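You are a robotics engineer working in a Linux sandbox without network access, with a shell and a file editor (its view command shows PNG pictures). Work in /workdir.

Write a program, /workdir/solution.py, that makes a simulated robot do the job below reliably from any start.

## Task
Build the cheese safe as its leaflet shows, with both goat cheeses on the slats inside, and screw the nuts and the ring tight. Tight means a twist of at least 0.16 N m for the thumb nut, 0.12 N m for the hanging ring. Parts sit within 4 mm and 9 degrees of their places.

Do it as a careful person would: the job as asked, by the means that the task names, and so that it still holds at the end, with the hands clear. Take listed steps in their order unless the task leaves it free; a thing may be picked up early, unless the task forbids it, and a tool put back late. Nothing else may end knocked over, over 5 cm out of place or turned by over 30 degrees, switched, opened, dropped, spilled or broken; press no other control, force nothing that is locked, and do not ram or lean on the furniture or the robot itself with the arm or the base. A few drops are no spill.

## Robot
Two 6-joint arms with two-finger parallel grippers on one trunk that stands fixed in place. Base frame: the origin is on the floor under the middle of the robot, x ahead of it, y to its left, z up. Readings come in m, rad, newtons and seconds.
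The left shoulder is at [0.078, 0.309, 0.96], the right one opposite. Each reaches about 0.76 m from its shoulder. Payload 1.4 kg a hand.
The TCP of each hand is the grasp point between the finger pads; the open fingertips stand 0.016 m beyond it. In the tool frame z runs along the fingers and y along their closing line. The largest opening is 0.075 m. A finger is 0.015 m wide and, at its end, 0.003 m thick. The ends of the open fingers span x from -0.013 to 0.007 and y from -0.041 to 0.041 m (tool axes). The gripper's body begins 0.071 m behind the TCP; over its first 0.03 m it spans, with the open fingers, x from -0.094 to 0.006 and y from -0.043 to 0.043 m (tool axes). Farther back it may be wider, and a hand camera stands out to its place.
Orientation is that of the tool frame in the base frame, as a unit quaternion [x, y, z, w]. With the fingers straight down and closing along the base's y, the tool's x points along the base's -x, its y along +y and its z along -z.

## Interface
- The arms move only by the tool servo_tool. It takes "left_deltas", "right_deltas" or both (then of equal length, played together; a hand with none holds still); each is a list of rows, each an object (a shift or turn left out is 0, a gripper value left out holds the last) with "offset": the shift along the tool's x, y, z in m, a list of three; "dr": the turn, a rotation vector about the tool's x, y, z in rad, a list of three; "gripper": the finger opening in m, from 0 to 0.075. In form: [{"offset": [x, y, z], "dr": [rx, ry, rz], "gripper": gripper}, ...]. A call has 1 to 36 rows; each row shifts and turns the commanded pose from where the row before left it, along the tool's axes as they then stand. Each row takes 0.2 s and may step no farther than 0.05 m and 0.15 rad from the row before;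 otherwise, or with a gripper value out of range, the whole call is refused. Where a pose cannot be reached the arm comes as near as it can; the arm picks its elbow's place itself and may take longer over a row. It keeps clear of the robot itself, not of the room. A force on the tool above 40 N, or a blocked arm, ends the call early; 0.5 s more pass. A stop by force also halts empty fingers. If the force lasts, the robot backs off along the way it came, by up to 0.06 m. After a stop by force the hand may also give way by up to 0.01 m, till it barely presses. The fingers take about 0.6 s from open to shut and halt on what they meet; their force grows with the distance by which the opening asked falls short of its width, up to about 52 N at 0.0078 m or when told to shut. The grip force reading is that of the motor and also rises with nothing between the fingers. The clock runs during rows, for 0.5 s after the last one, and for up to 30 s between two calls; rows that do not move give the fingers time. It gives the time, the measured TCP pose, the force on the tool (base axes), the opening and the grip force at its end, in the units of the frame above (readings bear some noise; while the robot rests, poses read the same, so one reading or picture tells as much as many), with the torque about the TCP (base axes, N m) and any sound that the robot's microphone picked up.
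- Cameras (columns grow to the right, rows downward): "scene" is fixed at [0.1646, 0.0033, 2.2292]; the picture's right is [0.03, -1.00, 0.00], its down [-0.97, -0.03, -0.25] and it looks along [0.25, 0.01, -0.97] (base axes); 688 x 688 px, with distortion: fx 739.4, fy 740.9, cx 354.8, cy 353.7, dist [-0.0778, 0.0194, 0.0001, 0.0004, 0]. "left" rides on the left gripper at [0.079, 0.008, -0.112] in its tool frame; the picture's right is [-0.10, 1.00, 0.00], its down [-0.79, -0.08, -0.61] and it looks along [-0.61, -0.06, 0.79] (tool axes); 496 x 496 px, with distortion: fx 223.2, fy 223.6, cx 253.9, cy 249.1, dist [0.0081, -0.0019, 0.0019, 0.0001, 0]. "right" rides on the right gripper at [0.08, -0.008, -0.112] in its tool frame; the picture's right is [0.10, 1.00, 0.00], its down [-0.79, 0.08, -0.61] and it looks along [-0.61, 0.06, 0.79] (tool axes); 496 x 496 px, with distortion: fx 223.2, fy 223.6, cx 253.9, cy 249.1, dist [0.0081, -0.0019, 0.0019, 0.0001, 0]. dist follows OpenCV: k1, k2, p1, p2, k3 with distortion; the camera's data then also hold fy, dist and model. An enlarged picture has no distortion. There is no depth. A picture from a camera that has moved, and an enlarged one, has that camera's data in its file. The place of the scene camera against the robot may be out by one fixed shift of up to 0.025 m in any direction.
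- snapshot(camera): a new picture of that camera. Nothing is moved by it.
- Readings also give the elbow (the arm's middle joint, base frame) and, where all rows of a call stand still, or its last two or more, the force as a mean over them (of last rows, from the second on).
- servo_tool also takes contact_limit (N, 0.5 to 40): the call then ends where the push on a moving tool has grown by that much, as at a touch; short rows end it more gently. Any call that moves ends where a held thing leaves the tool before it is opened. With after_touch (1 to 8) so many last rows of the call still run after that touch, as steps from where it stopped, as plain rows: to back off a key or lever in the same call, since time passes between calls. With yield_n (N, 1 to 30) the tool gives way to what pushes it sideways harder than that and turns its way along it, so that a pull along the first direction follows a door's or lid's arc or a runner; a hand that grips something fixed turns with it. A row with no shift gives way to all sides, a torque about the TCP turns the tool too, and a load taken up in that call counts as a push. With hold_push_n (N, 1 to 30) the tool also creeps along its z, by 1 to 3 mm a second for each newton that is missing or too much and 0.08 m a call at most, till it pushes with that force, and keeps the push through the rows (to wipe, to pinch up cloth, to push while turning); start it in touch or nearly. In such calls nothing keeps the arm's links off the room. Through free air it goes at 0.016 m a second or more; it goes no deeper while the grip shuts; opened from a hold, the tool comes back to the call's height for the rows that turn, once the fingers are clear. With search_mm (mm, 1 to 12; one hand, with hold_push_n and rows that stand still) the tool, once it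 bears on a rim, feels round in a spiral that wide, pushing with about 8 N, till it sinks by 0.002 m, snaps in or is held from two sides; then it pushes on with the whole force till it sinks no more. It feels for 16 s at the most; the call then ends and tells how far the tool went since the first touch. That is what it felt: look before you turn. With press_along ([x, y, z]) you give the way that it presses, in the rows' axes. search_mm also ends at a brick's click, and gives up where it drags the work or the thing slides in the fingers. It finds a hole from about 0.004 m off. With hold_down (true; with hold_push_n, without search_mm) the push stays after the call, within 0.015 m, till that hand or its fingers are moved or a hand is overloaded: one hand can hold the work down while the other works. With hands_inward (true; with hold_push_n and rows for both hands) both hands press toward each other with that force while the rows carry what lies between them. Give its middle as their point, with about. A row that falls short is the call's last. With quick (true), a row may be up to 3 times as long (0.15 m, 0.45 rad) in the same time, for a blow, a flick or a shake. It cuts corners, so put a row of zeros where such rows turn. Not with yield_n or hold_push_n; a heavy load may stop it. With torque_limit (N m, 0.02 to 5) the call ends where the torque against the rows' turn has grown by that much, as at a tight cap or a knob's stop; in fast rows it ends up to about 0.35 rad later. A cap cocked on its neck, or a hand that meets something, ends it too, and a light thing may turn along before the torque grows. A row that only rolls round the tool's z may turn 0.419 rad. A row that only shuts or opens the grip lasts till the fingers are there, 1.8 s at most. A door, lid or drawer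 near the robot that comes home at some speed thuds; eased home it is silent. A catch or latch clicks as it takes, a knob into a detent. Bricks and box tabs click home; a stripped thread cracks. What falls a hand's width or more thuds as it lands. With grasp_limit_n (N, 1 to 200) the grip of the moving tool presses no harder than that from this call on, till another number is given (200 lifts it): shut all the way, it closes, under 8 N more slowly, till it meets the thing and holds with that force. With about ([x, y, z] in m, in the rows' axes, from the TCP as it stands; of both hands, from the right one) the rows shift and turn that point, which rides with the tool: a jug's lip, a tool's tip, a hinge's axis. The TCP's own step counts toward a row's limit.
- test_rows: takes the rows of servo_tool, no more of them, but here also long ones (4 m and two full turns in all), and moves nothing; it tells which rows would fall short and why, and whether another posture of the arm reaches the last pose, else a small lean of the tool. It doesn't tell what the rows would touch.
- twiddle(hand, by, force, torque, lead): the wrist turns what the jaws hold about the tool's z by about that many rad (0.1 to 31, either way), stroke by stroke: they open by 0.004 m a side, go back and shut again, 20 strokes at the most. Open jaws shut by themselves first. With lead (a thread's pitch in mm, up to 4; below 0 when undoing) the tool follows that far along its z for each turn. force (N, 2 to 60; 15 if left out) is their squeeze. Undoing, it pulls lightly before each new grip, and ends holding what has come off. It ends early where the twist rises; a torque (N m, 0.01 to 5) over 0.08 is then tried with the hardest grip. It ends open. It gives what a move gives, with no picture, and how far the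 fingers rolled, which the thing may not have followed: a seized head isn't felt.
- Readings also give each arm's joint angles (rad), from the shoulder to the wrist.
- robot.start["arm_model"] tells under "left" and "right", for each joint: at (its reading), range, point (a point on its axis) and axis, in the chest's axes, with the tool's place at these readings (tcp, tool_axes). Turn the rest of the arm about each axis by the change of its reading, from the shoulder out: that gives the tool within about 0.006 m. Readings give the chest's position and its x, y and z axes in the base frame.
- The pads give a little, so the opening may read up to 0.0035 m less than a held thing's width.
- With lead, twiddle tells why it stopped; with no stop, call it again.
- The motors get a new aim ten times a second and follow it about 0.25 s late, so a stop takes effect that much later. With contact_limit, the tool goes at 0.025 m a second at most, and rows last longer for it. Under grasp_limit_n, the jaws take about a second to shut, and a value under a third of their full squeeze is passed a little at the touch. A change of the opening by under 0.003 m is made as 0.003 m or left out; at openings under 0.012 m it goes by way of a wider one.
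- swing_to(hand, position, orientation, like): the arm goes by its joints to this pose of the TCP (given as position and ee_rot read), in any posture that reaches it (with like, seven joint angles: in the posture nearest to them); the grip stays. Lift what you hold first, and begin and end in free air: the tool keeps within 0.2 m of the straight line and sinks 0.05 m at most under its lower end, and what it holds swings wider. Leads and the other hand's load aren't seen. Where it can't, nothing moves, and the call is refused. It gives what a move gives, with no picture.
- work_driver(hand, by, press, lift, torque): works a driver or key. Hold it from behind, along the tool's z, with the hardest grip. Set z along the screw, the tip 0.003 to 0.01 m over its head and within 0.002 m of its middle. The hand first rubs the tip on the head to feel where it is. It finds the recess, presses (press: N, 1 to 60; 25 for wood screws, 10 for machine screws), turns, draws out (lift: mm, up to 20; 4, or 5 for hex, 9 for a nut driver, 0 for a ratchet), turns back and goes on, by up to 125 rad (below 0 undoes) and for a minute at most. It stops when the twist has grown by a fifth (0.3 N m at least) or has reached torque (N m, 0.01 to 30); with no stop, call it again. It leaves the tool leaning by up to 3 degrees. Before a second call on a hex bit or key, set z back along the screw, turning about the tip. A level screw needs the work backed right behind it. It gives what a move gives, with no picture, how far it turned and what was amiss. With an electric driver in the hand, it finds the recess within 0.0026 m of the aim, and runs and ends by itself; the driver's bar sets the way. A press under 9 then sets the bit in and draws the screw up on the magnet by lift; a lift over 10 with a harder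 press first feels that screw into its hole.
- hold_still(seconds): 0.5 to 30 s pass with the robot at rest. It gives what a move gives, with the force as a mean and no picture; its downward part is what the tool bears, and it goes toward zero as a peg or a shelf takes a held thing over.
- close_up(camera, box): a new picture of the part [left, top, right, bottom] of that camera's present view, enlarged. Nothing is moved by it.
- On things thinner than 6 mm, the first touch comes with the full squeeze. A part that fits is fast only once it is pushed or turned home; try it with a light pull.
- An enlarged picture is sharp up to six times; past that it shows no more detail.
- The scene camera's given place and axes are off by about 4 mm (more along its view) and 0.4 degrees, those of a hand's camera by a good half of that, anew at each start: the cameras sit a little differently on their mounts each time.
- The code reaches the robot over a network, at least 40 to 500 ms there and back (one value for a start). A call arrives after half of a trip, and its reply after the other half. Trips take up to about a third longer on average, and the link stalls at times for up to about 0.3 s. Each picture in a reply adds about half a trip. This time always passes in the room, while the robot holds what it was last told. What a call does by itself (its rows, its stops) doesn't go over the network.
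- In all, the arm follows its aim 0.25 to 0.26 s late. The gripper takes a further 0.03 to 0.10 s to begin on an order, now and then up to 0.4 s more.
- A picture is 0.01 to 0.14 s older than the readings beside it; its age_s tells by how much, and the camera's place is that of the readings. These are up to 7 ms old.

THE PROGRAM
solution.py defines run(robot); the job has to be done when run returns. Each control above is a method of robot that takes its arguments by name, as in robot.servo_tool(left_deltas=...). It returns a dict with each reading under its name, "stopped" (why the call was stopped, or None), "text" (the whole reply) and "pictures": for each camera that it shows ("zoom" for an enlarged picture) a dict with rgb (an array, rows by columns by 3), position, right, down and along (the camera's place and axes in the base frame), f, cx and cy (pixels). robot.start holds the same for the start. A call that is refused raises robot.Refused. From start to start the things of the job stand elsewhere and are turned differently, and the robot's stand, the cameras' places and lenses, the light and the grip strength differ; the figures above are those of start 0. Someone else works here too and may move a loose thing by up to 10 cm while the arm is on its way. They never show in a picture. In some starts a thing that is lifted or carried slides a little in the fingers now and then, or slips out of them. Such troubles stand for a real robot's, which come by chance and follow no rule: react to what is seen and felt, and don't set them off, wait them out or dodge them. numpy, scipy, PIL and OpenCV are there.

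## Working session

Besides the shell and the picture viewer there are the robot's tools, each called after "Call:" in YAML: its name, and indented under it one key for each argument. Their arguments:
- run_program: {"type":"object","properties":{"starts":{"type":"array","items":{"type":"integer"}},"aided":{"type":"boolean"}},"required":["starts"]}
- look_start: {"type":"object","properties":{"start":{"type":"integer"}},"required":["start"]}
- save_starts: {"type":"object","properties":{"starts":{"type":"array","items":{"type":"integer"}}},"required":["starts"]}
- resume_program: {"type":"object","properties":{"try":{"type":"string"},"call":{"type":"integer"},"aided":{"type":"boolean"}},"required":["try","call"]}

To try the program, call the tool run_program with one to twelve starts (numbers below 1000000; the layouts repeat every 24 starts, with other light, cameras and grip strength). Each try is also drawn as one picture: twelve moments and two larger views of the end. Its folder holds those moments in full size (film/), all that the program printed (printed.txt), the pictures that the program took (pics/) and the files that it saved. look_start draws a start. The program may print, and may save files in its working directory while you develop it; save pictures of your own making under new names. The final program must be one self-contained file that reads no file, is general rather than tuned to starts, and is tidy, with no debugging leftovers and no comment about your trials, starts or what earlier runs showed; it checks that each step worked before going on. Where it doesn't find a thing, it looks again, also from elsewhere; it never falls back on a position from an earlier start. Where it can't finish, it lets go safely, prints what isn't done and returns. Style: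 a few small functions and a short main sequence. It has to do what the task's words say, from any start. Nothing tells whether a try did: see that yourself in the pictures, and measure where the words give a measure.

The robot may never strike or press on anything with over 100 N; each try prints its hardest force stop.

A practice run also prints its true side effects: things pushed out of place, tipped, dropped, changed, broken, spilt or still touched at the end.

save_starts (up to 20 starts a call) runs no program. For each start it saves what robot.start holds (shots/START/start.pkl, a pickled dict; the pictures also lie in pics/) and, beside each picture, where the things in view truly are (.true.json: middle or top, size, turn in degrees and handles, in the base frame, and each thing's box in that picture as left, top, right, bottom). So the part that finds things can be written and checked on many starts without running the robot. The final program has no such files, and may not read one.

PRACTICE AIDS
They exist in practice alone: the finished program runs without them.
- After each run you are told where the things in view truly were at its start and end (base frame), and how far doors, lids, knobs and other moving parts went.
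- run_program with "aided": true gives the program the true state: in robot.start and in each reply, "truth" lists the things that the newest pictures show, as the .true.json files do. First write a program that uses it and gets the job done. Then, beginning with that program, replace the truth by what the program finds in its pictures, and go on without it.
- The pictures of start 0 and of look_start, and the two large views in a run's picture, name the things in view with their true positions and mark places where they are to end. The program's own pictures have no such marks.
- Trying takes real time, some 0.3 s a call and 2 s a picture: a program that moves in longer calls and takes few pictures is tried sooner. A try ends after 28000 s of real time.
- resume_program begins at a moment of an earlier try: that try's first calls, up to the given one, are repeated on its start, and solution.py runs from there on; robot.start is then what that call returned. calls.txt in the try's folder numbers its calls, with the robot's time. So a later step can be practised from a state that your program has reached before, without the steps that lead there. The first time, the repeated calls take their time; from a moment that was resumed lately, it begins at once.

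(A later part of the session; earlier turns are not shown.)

View /workdir/tmp/a.png

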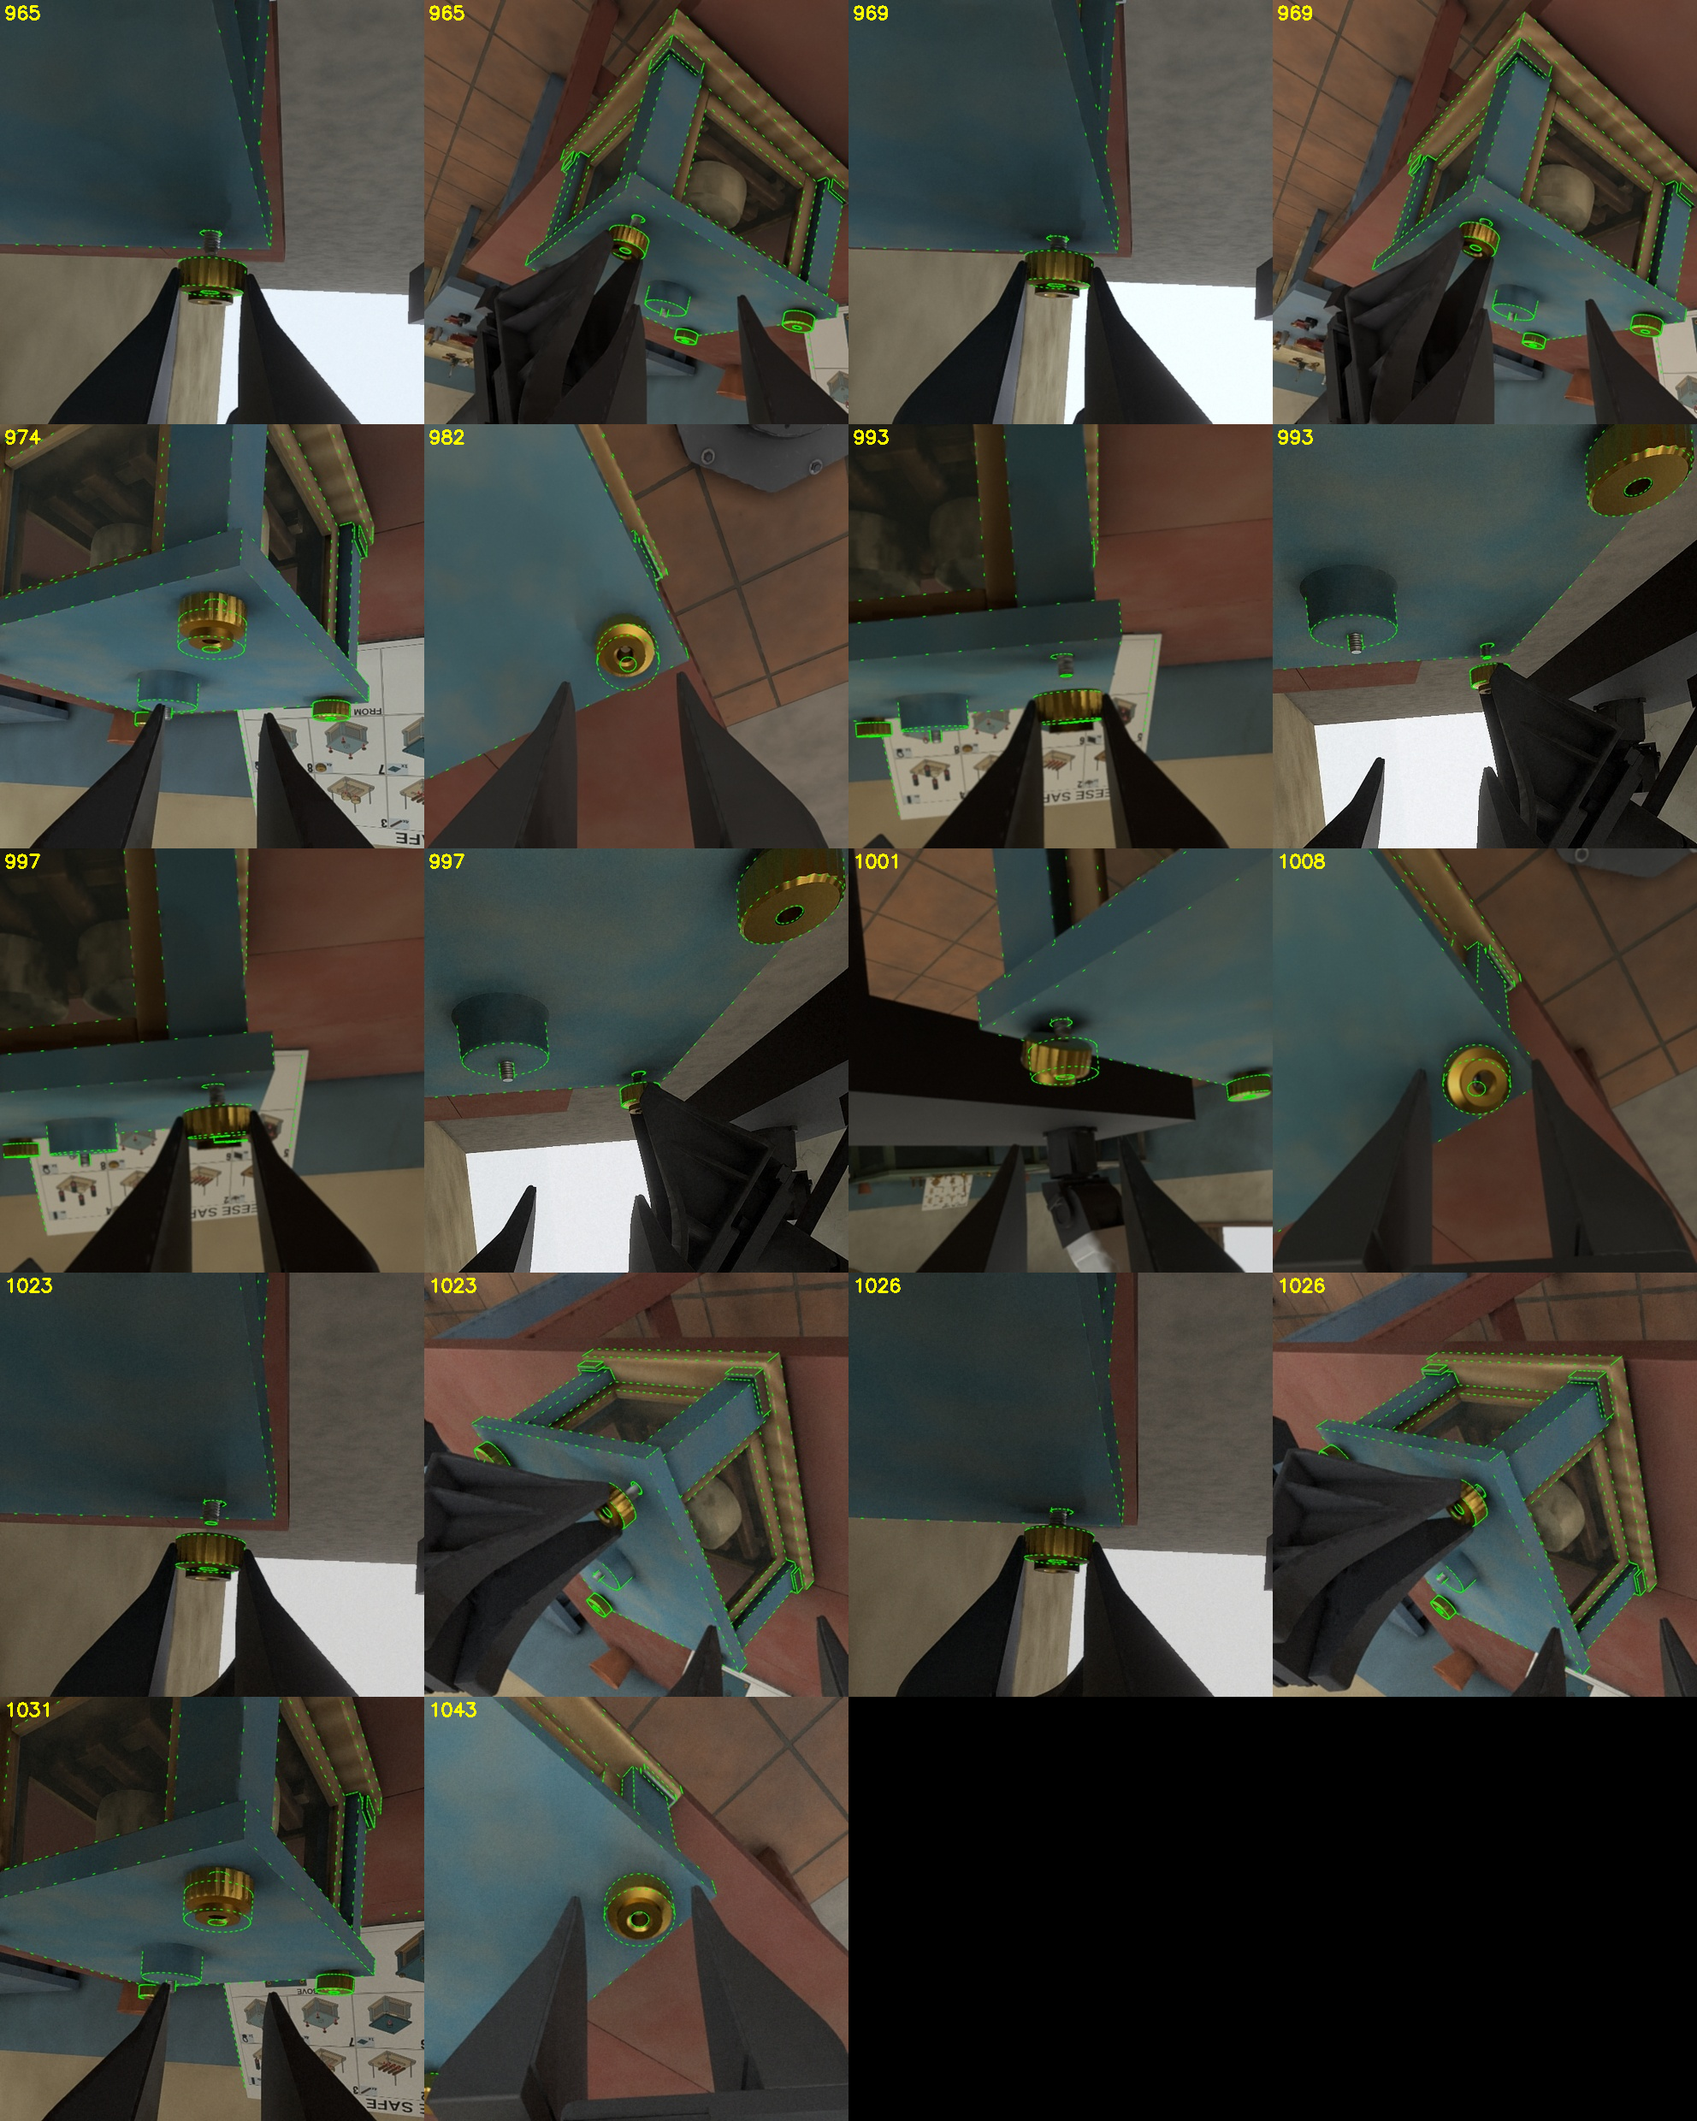

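```bash
cd /workdir; wc -l src/*.py; ls
```

```text
   205 src/a_geom.py
   277 src/b_shapes.py
   319 src/c_vision.py
   135 src/d_arm.py
   159 src/e_find.py
   120 src/f_ways.py
   176 src/g_grips.py
   204 src/h_cell.py
   138 src/i_survey.py
   230 src/j_carry.py
    92 src/k_base.py
   149 src/l_screw.py
   105 src/m_fetch.py
   110 src/y_job.py
    12 src/z_main.py
  2431 total
__pycache__
build.sh
dbg.sh
dev.py
devhead.py
e1.py
e2.py
e3.py
e4.py
e5.py
e6.py
ed.py
explib.py
kin.py
m1.py
m2.py
m3.py
m4.py
m5.py
m6.py
m7.py
mk.sh
mont.py
pics
runs
rv.py
shots
solution.py
src
start0
strip.py
tmp
tools.py
tw.sh
xlib.py
```

```bash
cd /workdir; cat src/a_geom.py src/b_shapes.py
```

```text
"""Builds the cheese safe: slats, cheeses, posts, panels, roof, thumb nuts and hanging ring.

Every part has a small solid model. The models are fitted to the edges in the pictures, which gives
the true places of the parts and of the hands; grasps and ways are checked against the same models.
Lengths are in m, angles in rad, poses are 4 x 4 matrices in the robot's base frame.
"""
import contextlib
import functools
import itertools
from types import SimpleNamespace

import cv2
import numpy as np
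from scipy.linalg import block_diag
from scipy.ndimage import distance_transform_edt
from scipy.sparse.csgraph import dijkstra
from scipy.spatial import ConvexHull, cKDTree
from scipy.spatial.transform import Rotation

MM, DEG = 1e-3, np.pi / 180
EX, EY, EZ = np.eye(3)
TABLE_Z = 0.74
RANDOM = np.random.default_rng(1)


class Failed(Exception):
    """A step did not work."""


# ---------------------------------------------------------------- poses

def vec(*values):
    return np.array(values, float)


def unit(v):
    return v / np.maximum(np.linalg.norm(v, axis=-1, keepdims=True), 1e-12)


def wrap(angle, period=2 * np.pi):
    return (angle + period / 2) % period - period / 2


def rotation(v):
    return cv2.Rodrigues(np.array(v, float))[0]


def rotvec(R):
    return cv2.Rodrigues(np.array(R, float))[0].ravel()


def pose(p=(0, 0, 0), R=None):
    T = np.eye(4)
    T[:3, 3] = p
    if R is not None:
        T[:3, :3] = R
    return T


def turn(v, about=(0, 0, 0)):
    R = rotation(v)
    return pose(about - R @ about, R)


def flat(x, y, yaw=0.0, z=TABLE_Z):
    return pose((x, y, z), rotation(yaw * EZ))


def inverse(T):
    return np.linalg.inv(T)


def carry(T, points):
    return np.asarray(points) @ T[:3, :3].T + T[:3, 3]


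def shifted(T, shift):
    moved = np.array(T)
    moved[..., :3, 3] += shift
    return moved


def yaw_of(T):
    return np.arctan2(T[1, 0] - T[0, 1], T[0, 0] + T[1, 1])


def tilt_of(T):
    return np.arccos(np.clip(T[2, 2], -1, 1))


def difference(A, B):
    """Shift and turn from pose A to pose B, in A's axes."""
    D = inverse(A) @ B
    return np.r_[D[:3, 3], rotvec(D[:3, :3])]


def nudged(T, step):
    return T @ pose(step[:3], rotation(step[3:]))


def between(A, B, share):
    return nudged(A, share * difference(A, B))


def spread(shift_mm, turn_deg):
    return np.r_[np.ones(3) * shift_mm * MM, np.ones(3) * turn_deg * DEG]


def adjoint(T):
    """Takes a small shift and turn in T's axes to the same motion about the base frame's origin."""
    A = np.zeros((6, 6))
    A[:3, :3] = A[3:, 3:] = T[:3, :3]
    A[:3, 3:] = np.cross(T[:3, 3], T[:3, :3].T).T
    return A


# ---------------------------------------------------------------- what is known, and how well

class Frame:
    """A pose that may ride on another one. Its gain takes its entries in the filter to its own motion."""
    index, gain = None, np.eye(6)

    def __init__(self, local, parent=None):
        self.local, self.parent = local, parent

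    @property
    def T(self):
        return self.parent.T @ self.local if self.parent else self.local

    @property
    def p(self):
        return self.T[:3, 3]

    def nudge(self, step):
        self.local = nudged(self.local, step)


class Belief:
    """A Kalman filter over the cameras' mounts, the arms' errors and the places of all parts."""

    def __init__(self):
        self.frames, self.P = [], np.zeros((0, 0))

    def add(self, frame, doubt):
        frame.index = len(self.P) + np.arange(len(doubt))
        self.frames.append(frame)
        self.P = block_diag(self.P, np.diag(doubt ** 2))
        return frame

    def slope(self, frame):
        """How a frame moves with each entry of the filter."""
        S = np.zeros((6, len(self.P)))
        while frame:
            if frame.index is not None:
                S[:, frame.index] = adjoint(frame.T) @ frame.gain
            frame = frame.parent
        return S

    def nudge(self, step):
        for frame in self.frames:
            frame.nudge(step[frame.index])

    def loosen(self, frame, doubt, axes=np.eye(3)):
        """Adds doubt about a frame, given along the axes named."""
        M = block_diag(*[frame.T[:3, :3].T @ axes] * 2) * doubt
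        self.P[np.ix_(frame.index, frame.index)] += M @ M.T

    def fade(self, index, keep, doubt):
        self.P[index] *= np.reshape(keep, (-1, 1))
        self.P[:, index] *= keep
        self.P[index, index] += (1 - np.square(keep)) * doubt ** 2

    def put(self, frame, T, parent, doubt, axes=np.eye(3)):
        """Sets a frame anew and forgets what was known of it."""
        frame.local, frame.parent = inverse(parent.T) @ T if parent else T, parent
        self.fade(frame.index, 0.0, 0.0)
        self.loosen(frame, doubt, axes)

    def attach(self, frame, parent):
        """Lets a frame ride on another one from now on, and keeps what is known of it."""
        F, T = np.eye(len(self.P)), frame.T
        F[frame.index] = adjoint(inverse(T)) @ (self.slope(frame) - self.slope(parent))
        frame.local, frame.parent = inverse(parent.T) @ T if parent else T, parent
        self.P = F @ self.P @ F.T

    def relabel(self, frame, twist):
        """Turns a frame's axes; the thing itself stays as it is."""
        F = np.eye(len(self.P))
        F[np.ix_(frame.index, frame.index)] = adjoint(inverse(twist))
        frame.local, self.P = frame.local @ twist, F @ self.P @ F.T

    def doubt(self, frame, other, at):
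        """The doubt about one frame against another, in the axes of the pose at."""
        S = adjoint(inverse(at)) @ (self.slope(frame) - self.slope(other))
        return np.sqrt(np.abs(np.diag(S @ self.P @ S.T)))

    def state(self):
        return self.P.copy(), [dict(vars(frame)) for frame in self.frames]

    def restore(self, state):
        self.P = state[0].copy()
        for frame, values in zip(self.frames, state[1]):
            vars(frame).update(values)


# ---------------------------------------------------------------- shapes of the parts

TABLE, BLUE, WOOD, BRASS, CREAM, DARK, PAPER, OTHER = range(8)
SIGNS = (-1, 1)
CORNERS = [vec(x, y, 0) for x, y in ((1, 1), (-1, 1), (-1, -1), (1, -1))]
NOTCHES = vec(-1.5, -0.5, 0.5, 1.5) * 33.4 * MM


class Shape:
    """Convex solids (given in mm), and marks on the edges and outlines that a camera can find."""

    def __init__(self):
        self.blocks, self.drums, self.marks = [], [], []

    def hull(self, corners, colour):
        planes = ConvexHull(np.array(corners) * MM).equations * (1, 1, 1, -1)
        self.blocks.append((np.array(corners) * MM, np.unique(planes.round(6), axis=0), colour))

    def box(self, low, high, colour, edges=True):
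        low, high = np.minimum(low, high), np.maximum(low, high)
        planes = np.c_[np.r_[np.eye(3), -np.eye(3)], np.r_[high, -low] * MM]
        self.blocks.append((np.array(list(itertools.product(*zip(low, high)))) * MM, planes, colour))
        if edges:
            (x0, y0, z0), (x1, y1, z1) = low, high
            self.prism([(x0, y0), (x1, y0), (x1, y1), (x0, y1)], z0, z1)

    def prism(self, outline, z0, z1):
        for a, b in zip(outline, outline[1:] + outline[:1]):
            self.line((*a, z0), (*b, z0))
            self.line((*a, z1), (*b, z1))
            self.line((*a, z0), (*a, z1))

    def line(self, a, b, radius=0.0):
        a, b = vec(*a), vec(*b)
        length = np.linalg.norm(b - a)
        count = int(round(np.sqrt(length) * 1.3)) if length > 4.5 else 0
        for share in (np.arange(count) + 0.75) / (count + 0.5):
            self.mark(a + share * (b - a), unit(b - a), radius)

    def circle(self, middle, size, radius=0.0, axes=(EX, EY)):
        for angle in np.linspace(0, 2 * np.pi, 8 * int(np.ceil(np.sqrt(size) * 0.9)), endpoint=False):
            c, s = np.cos(angle), np.sin(angle)
            self.mark(middle + size * (c * axes[0] + s * axes[1]), c * axes[1] - s * axes[0], radius)

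    def mark(self, point, direction, radius):
        """A point on an edge, or with a radius on the axis of a round bar, whose two outlines count."""
        self.marks += [np.r_[point * MM, direction, side * radius * MM] for side in (SIGNS if radius else (0,))]

    def drum(self, x, y, radius, z0, z1, colour, rims=True):
        self.drums.append((vec(x, y, radius, z0, z1) * MM, colour))
        self.line((x, y, z0), (x, y, z1), radius)
        for z in (z0, z1) if rims else ():
            self.circle(vec(x, y, z), radius)

    def done(self, spacing=6 * MM):
        self.marks = np.array(self.marks).reshape(-1, 7)
        skins = [block_skin(corners, planes, spacing) for corners, planes, _ in self.blocks]
        self.skin = np.vstack(skins + [drum_skin(size, spacing) for size, _ in self.drums])
        self.low, self.high = self.skin.min(0), self.skin.max(0)
        self.middle, self.reach = (self.low + self.high) / 2, np.linalg.norm(self.high - self.low) / 2
        self.corners = self.skin[ConvexHull(self.skin).vertices]
        return self

    def distance(self, points):
        """About how far each point lies outside the shape; never too much."""
        gaps = [(planes[:, :3] @ points.T - planes[:, 3:]).max(0) for _, planes, _ in self.blocks]
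        for (x, y, radius, z0, z1), _ in self.drums:
            beyond = np.abs(points[:, 2] - (z0 + z1) / 2) - (z1 - z0) / 2
            gaps.append(np.maximum(np.hypot(points[:, 0] - x, points[:, 1] - y) - radius, beyond))
        return np.min(gaps, 0)

    def cast(self, origin, rays):
        """How far each ray runs till it meets the shape, and the colour there."""
        depth, colours = np.full(len(rays), np.inf), np.full(len(rays), OTHER)
        spans = [(block_span(planes, origin, rays), colour) for _, planes, colour in self.blocks]
        spans += [(drum_span(size, origin, rays), colour) for size, colour in self.drums]
        for (enter, leave), colour in spans:
            hit = (enter < leave) & (enter > 0) & (enter < depth)
            depth[hit], colours[hit] = enter[hit], colour
        return depth, colours


def steps(low, high, spacing):
    return np.linspace(low, high, int(np.ceil(np.linalg.norm(high - low) / spacing)) + 1)


def block_skin(corners, planes, spacing):
    grid = np.stack(np.meshgrid(*map(steps, corners.min(0), corners.max(0), [spacing] * 3)), -1).reshape(-1, 3)
    depth = (planes[:, 3] - grid @ planes[:, :3].T).min(1)
    return np.r_[corners, grid[(depth > -1e-5) & (depth < 0.55 * spacing)]]


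def drum_skin(size, spacing):
    x, y, radius, z0, z1 = size
    rings = [(radius, z) for z in steps(z0, z1, spacing)] + [(r, z1) for r in steps(0, radius, spacing)]
    return np.array([(x + r * np.cos(a), y + r * np.sin(a), z) for r, z in rings for a in steps(0, 2 * np.pi, spacing / max(r, spacing))])


def block_span(planes, origin, rays):
    slope = planes[:, :3] @ rays.T
    run = (planes[:, 3] - planes[:, :3] @ origin)[:, None] / np.where(slope == 0, 1e-12, slope)
    return np.where(slope < 0, run, -np.inf).max(0), np.where(slope >= 0, run, np.inf).min(0)


def drum_span(size, origin, rays):
    x, y, radius, z0, z1 = size
    off = origin[:2] - (x, y)
    a, b = np.maximum((rays[:, :2] ** 2).sum(1), 1e-12), rays[:, :2] @ off
    half = np.sqrt(np.maximum(b * b - a * (off @ off - radius ** 2), 0))
    caps = (vec(z0, z1) - origin[2])[:, None] / np.where(rays[:, 2] == 0, 1e-12, rays[:, 2])
    return np.maximum((-b - half) / a, caps.min(0)), np.minimum((-b + half) / a, caps.max(0))


def base_shape():
    s = Shape()
    s.box((-98.1, -98.1, 5.4), (98.1, 98.1, 19.4), WOOD)
    for x, y, _ in CORNERS:
        s.box((x * 70, y * 70, 0), (x * 86, y * 86, 5.4), OTHER, edges=False)
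        s.drum(x * 78.1, y * 78.1, 2.9, 20, 138, OTHER, rims=False)
        s.circle(vec(x * 78.1, y * 78.1, 139.8), 1.9)
        s.box((x * 92, y * 70, 20), (x * 95, y * 95, 29.7), OTHER, edges=False)
        s.box((x * 70, y * 92, 20), (x * 95, y * 95, 29.7), OTHER, edges=False)
        s.prism([(x * a, y * b) for a, b in ((95, 95), (70, 95), (70, 92), (92, 92), (92, 70), (95, 70))], 20, 29.7)
    ends = [-64] + [y / MM + side * 7.15 for y in NOTCHES for side in SIGNS] + [64]
    for side in SIGNS:
        s.box((side * 37.8, -64, 19.7), (side * 46.4, 64, 26.3), WOOD)
        for y0, y1 in zip(ends[::2], ends[1::2]):
            s.box((side * 37.8, y0, 26.3), (side * 46.4, y1, 29.6), WOOD)
    return s.done()


def post_shape():
    s = Shape()
    s.box((-13, -13, 0), (13, 13, 100), BLUE, edges=False)
    s.box((7, -4, -0.05), (13.05, 4, 100.05), WOOD, edges=False)
    s.box((-4, 7, -0.05), (4, 13.05, 100.05), WOOD, edges=False)
    s.box((-4, -4, -0.05), (4, 4, 100.05), OTHER, edges=False)
    s.prism([(-13, -13), (13, -13), (13, -4), (7, -4), (7, 4), (13, 4), (13, 13), (4, 13), (4, 7), (-4, 7), (-4, 13), (-13, 13)], 0, 100)
    s.prism([(-4, -4), (4, -4), (4, 4), (-4, 4)], 0, 100)
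    return s.done()


def panel_shape(places=((0, 0),)):
    s = Shape()
    for (y, z), side in itertools.product(places, SIGNS):
        s.box((side * 53.3, y - 3, z), (side * 69.5, y + 3, z + 99), WOOD, edges=False)
        s.box((-53.3, y - 3, z + 49.5 + side * 37.1), (53.3, y + 3, z + 49.5 + side * 49.5), WOOD, edges=False)
        for face in (y - 3, y + 3):
            s.line((side * 53.3, face, z + 12.4), (side * 53.3, face, z + 86.6))
            s.line((-53.3, face, z + 49.5 + side * 37.1), (53.3, face, z + 49.5 + side * 37.1))
    for y, z in places:
        s.box((-53.3, y - 0.3, z + 12.4), (53.3, y + 0.3, z + 86.6), OTHER, edges=False)
        s.prism([(-69.5, y - 3), (69.5, y - 3), (69.5, y + 3), (-69.5, y + 3)], z, z + 99)
    return s


def roof_shape():
    s = Shape()
    s.box((-98.2, -98.2, 0), (98.2, 98.2, 11.9), BLUE)
    s.drum(0, 0, 18.1, 12, 28.8, BLUE, rims=False)
    s.circle(vec(0, 0, 28.8), 17.6)
    s.drum(0, 0, 2.9, 29, 36.5, OTHER, rims=False)
    for corner in CORNERS:
        for z in (0, 11.9):
            s.circle(corner * 78.1 + z * EZ, 3.8)
    return s.done()


def ring_shape():
    s = Shape()
    s.drum(0, 0, 13, 0, 9.5, DARK)
    s.hull([(r * np.cos(a), r * np.sin(a), z) for r, z in ((13, 9.5), (6, 14.6)) for a in np.arange(8) * np.pi / 4], DARK)
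    s.circle(vec(0, 0, 30.1), 14.7, 3.05, (EX, EZ))
    for angle in np.arange(16) * np.pi / 8:
        middle = vec(14.7 * np.cos(angle), 0, 30.1 + 14.7 * np.sin(angle))
        s.box(middle - 2.4, middle + 2.4, DARK, edges=False)
    return s.done()


def slat_shape():
    s = Shape()
    s.box((-58, -6, 0), (58, 6, 12), WOOD)
    return s.done()


def cheese_shape():
    s = Shape()
    s.drum(0, 0, 28.2, 6, 26, CREAM, rims=False)
    s.drums.append((vec(0, 0, 27.2, 0, 31.4) * MM, CREAM))
    s.circle(vec(0, 0, 31.4), 27.2)
    s.circle(vec(0, 0, 2.5), 27.3)
    return s.done()


def peg_shape():
    """The room that a post takes however it is turned."""
    s = Shape()
    s.drum(0, 0, 18, 0, 100, BLUE)
    return s.done()


def nut_shape():
    s = Shape()
    s.drum(0, 0, 12.05, 4.2, 13, BRASS, rims=False)
    s.drum(0, 0, 8, 0, 4.2, BRASS, rims=False)
    s.circle(vec(0, 0, 4.2), 12.05)
    s.circle(vec(0, 0, 13.4), 11.7)
    s.circle(vec(0, 0, 13.8), 3.05)
    return s.done()


def rack_shape(s):
    s.box((-49, -97, 0), (49, 97, 4), WOOD, edges=False)
    ends = [-97] + [y + side * 4 for y, _ in RACK_SLOTS for side in SIGNS] + [97]
    for side, (y0, y1) in itertools.product(SIGNS, zip(ends[::2], ends[1::2])):
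        s.box((side * 33, y0, 4), (side * 49, y1, 18), WOOD, edges=False)
    return s


def leaflet_shape():
    s = Shape()
    s.hull([(x + back, y, z) for x, z in ((-77, 0), (78, 268)) for y in (-215, 215) for back in (0, 12)], PAPER)
    s.box((-70, -215, 0), (90, 215, 1), OTHER, edges=False)
    for side in SIGNS:
        s.line((-77, side * 215, 0), (78, side * 215, 268))
    s.line((-77, -215, 0), (-77, 215, 0))
    return s.done(15 * MM)


def block_shape(low, high, spacing=20 * MM):
    s = Shape()
    s.box(low, high, OTHER, edges=False)
    return s.done(spacing)


@functools.cache
def hand_shape(gap_mm):
    """The gripper in its tool frame, with its camera."""
    s = Shape()
    for side in SIGNS:
        finger = ((7, 0, 16), (-7, 0, 16), (7, 3, 16), (-7, 3, 16), (7, 0, -66), (-82, 0, -66), (7, 28, -66), (-82, 28, -66))
        s.hull([(x, side * (gap_mm / 2 + y), z) for x, y, z in finger], DARK)
    s.box((-94, -50, -98), (8, 50, -66), DARK, edges=False)
    s.drum(-44, 0, 36, -200, -98, DARK, rims=False)
    housing = [vec(80, y, -112) + up * vec(0.79, 0, 0.61) + ahead * vec(-0.61, 0, 0.79)
               for y in (-22, 22) for up in (-21, 21) for ahead in (-25, 1)]
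    s.hull(housing, DARK)
    s.hull([(x, y, z) for y in (-15, 15) for x, z in ((-15, -150), (-15, -125), (66, -126), (85, -150))], DARK)
    return s.done(12 * MM)


RACK_SLOTS = [(y, 4) for y in (-75, -25, 25, 75)]
SHAPES = dict(base=base_shape(), post=post_shape(), panel=panel_shape().done(), roof=roof_shape(), ring=ring_shape(), slat=slat_shape(),
              cheese=cheese_shape(), nut=nut_shape(), peg=peg_shape(), leaflet=leaflet_shape(), rack=rack_shape(panel_shape(RACK_SLOTS)).done())
EMPTY_RACK = rack_shape(Shape()).done()
LINKS = [block_shape((-45, -50, -50), (45, 50, 310)), block_shape((-95, -50, -45), (45, 50, 280)), block_shape((-42, -42, -35), (42, 42, 110))]
# The plate that the arms stand on, their shoulders and the camera's pole.
TRUNK = [block_shape((-120, -430, 797), (162, 430, 856)), block_shape((5, 254, 856), (105, 346, 1020)),
         block_shape((5, -346, 856), (105, -254, 1020)), block_shape((-33, -33, 856), (33, 33, 1300))]
WHOLE_SAFE = block_shape((-107, -107, 0), (107, 107, 152), 8 * MM)
KEPT_FREE = block_shape((-230, -140, 0), (230, 140, 1), 8 * MM)
FLOOR = block_shape((-1000, -2000, -5), (5, 2000, 0.1), 1.0)


class Body(Frame):
    """A part, or a piece of the robot, at its present place."""

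    def __init__(self, kind, T, parent=None, shape=None):
        super().__init__(T, parent)
        self.kind, self.shape, self.seat = kind, shape or SHAPES[kind], None
        self.merit, self.grooves, self.turns, self.tight = 2.0, np.zeros(4), 0.0, False

    def way_from(self, local):
        """How far its farthest corner has moved from an earlier place on its parent."""
        return np.linalg.norm(carry(self.local - local, self.shape.corners), axis=1).max()
```

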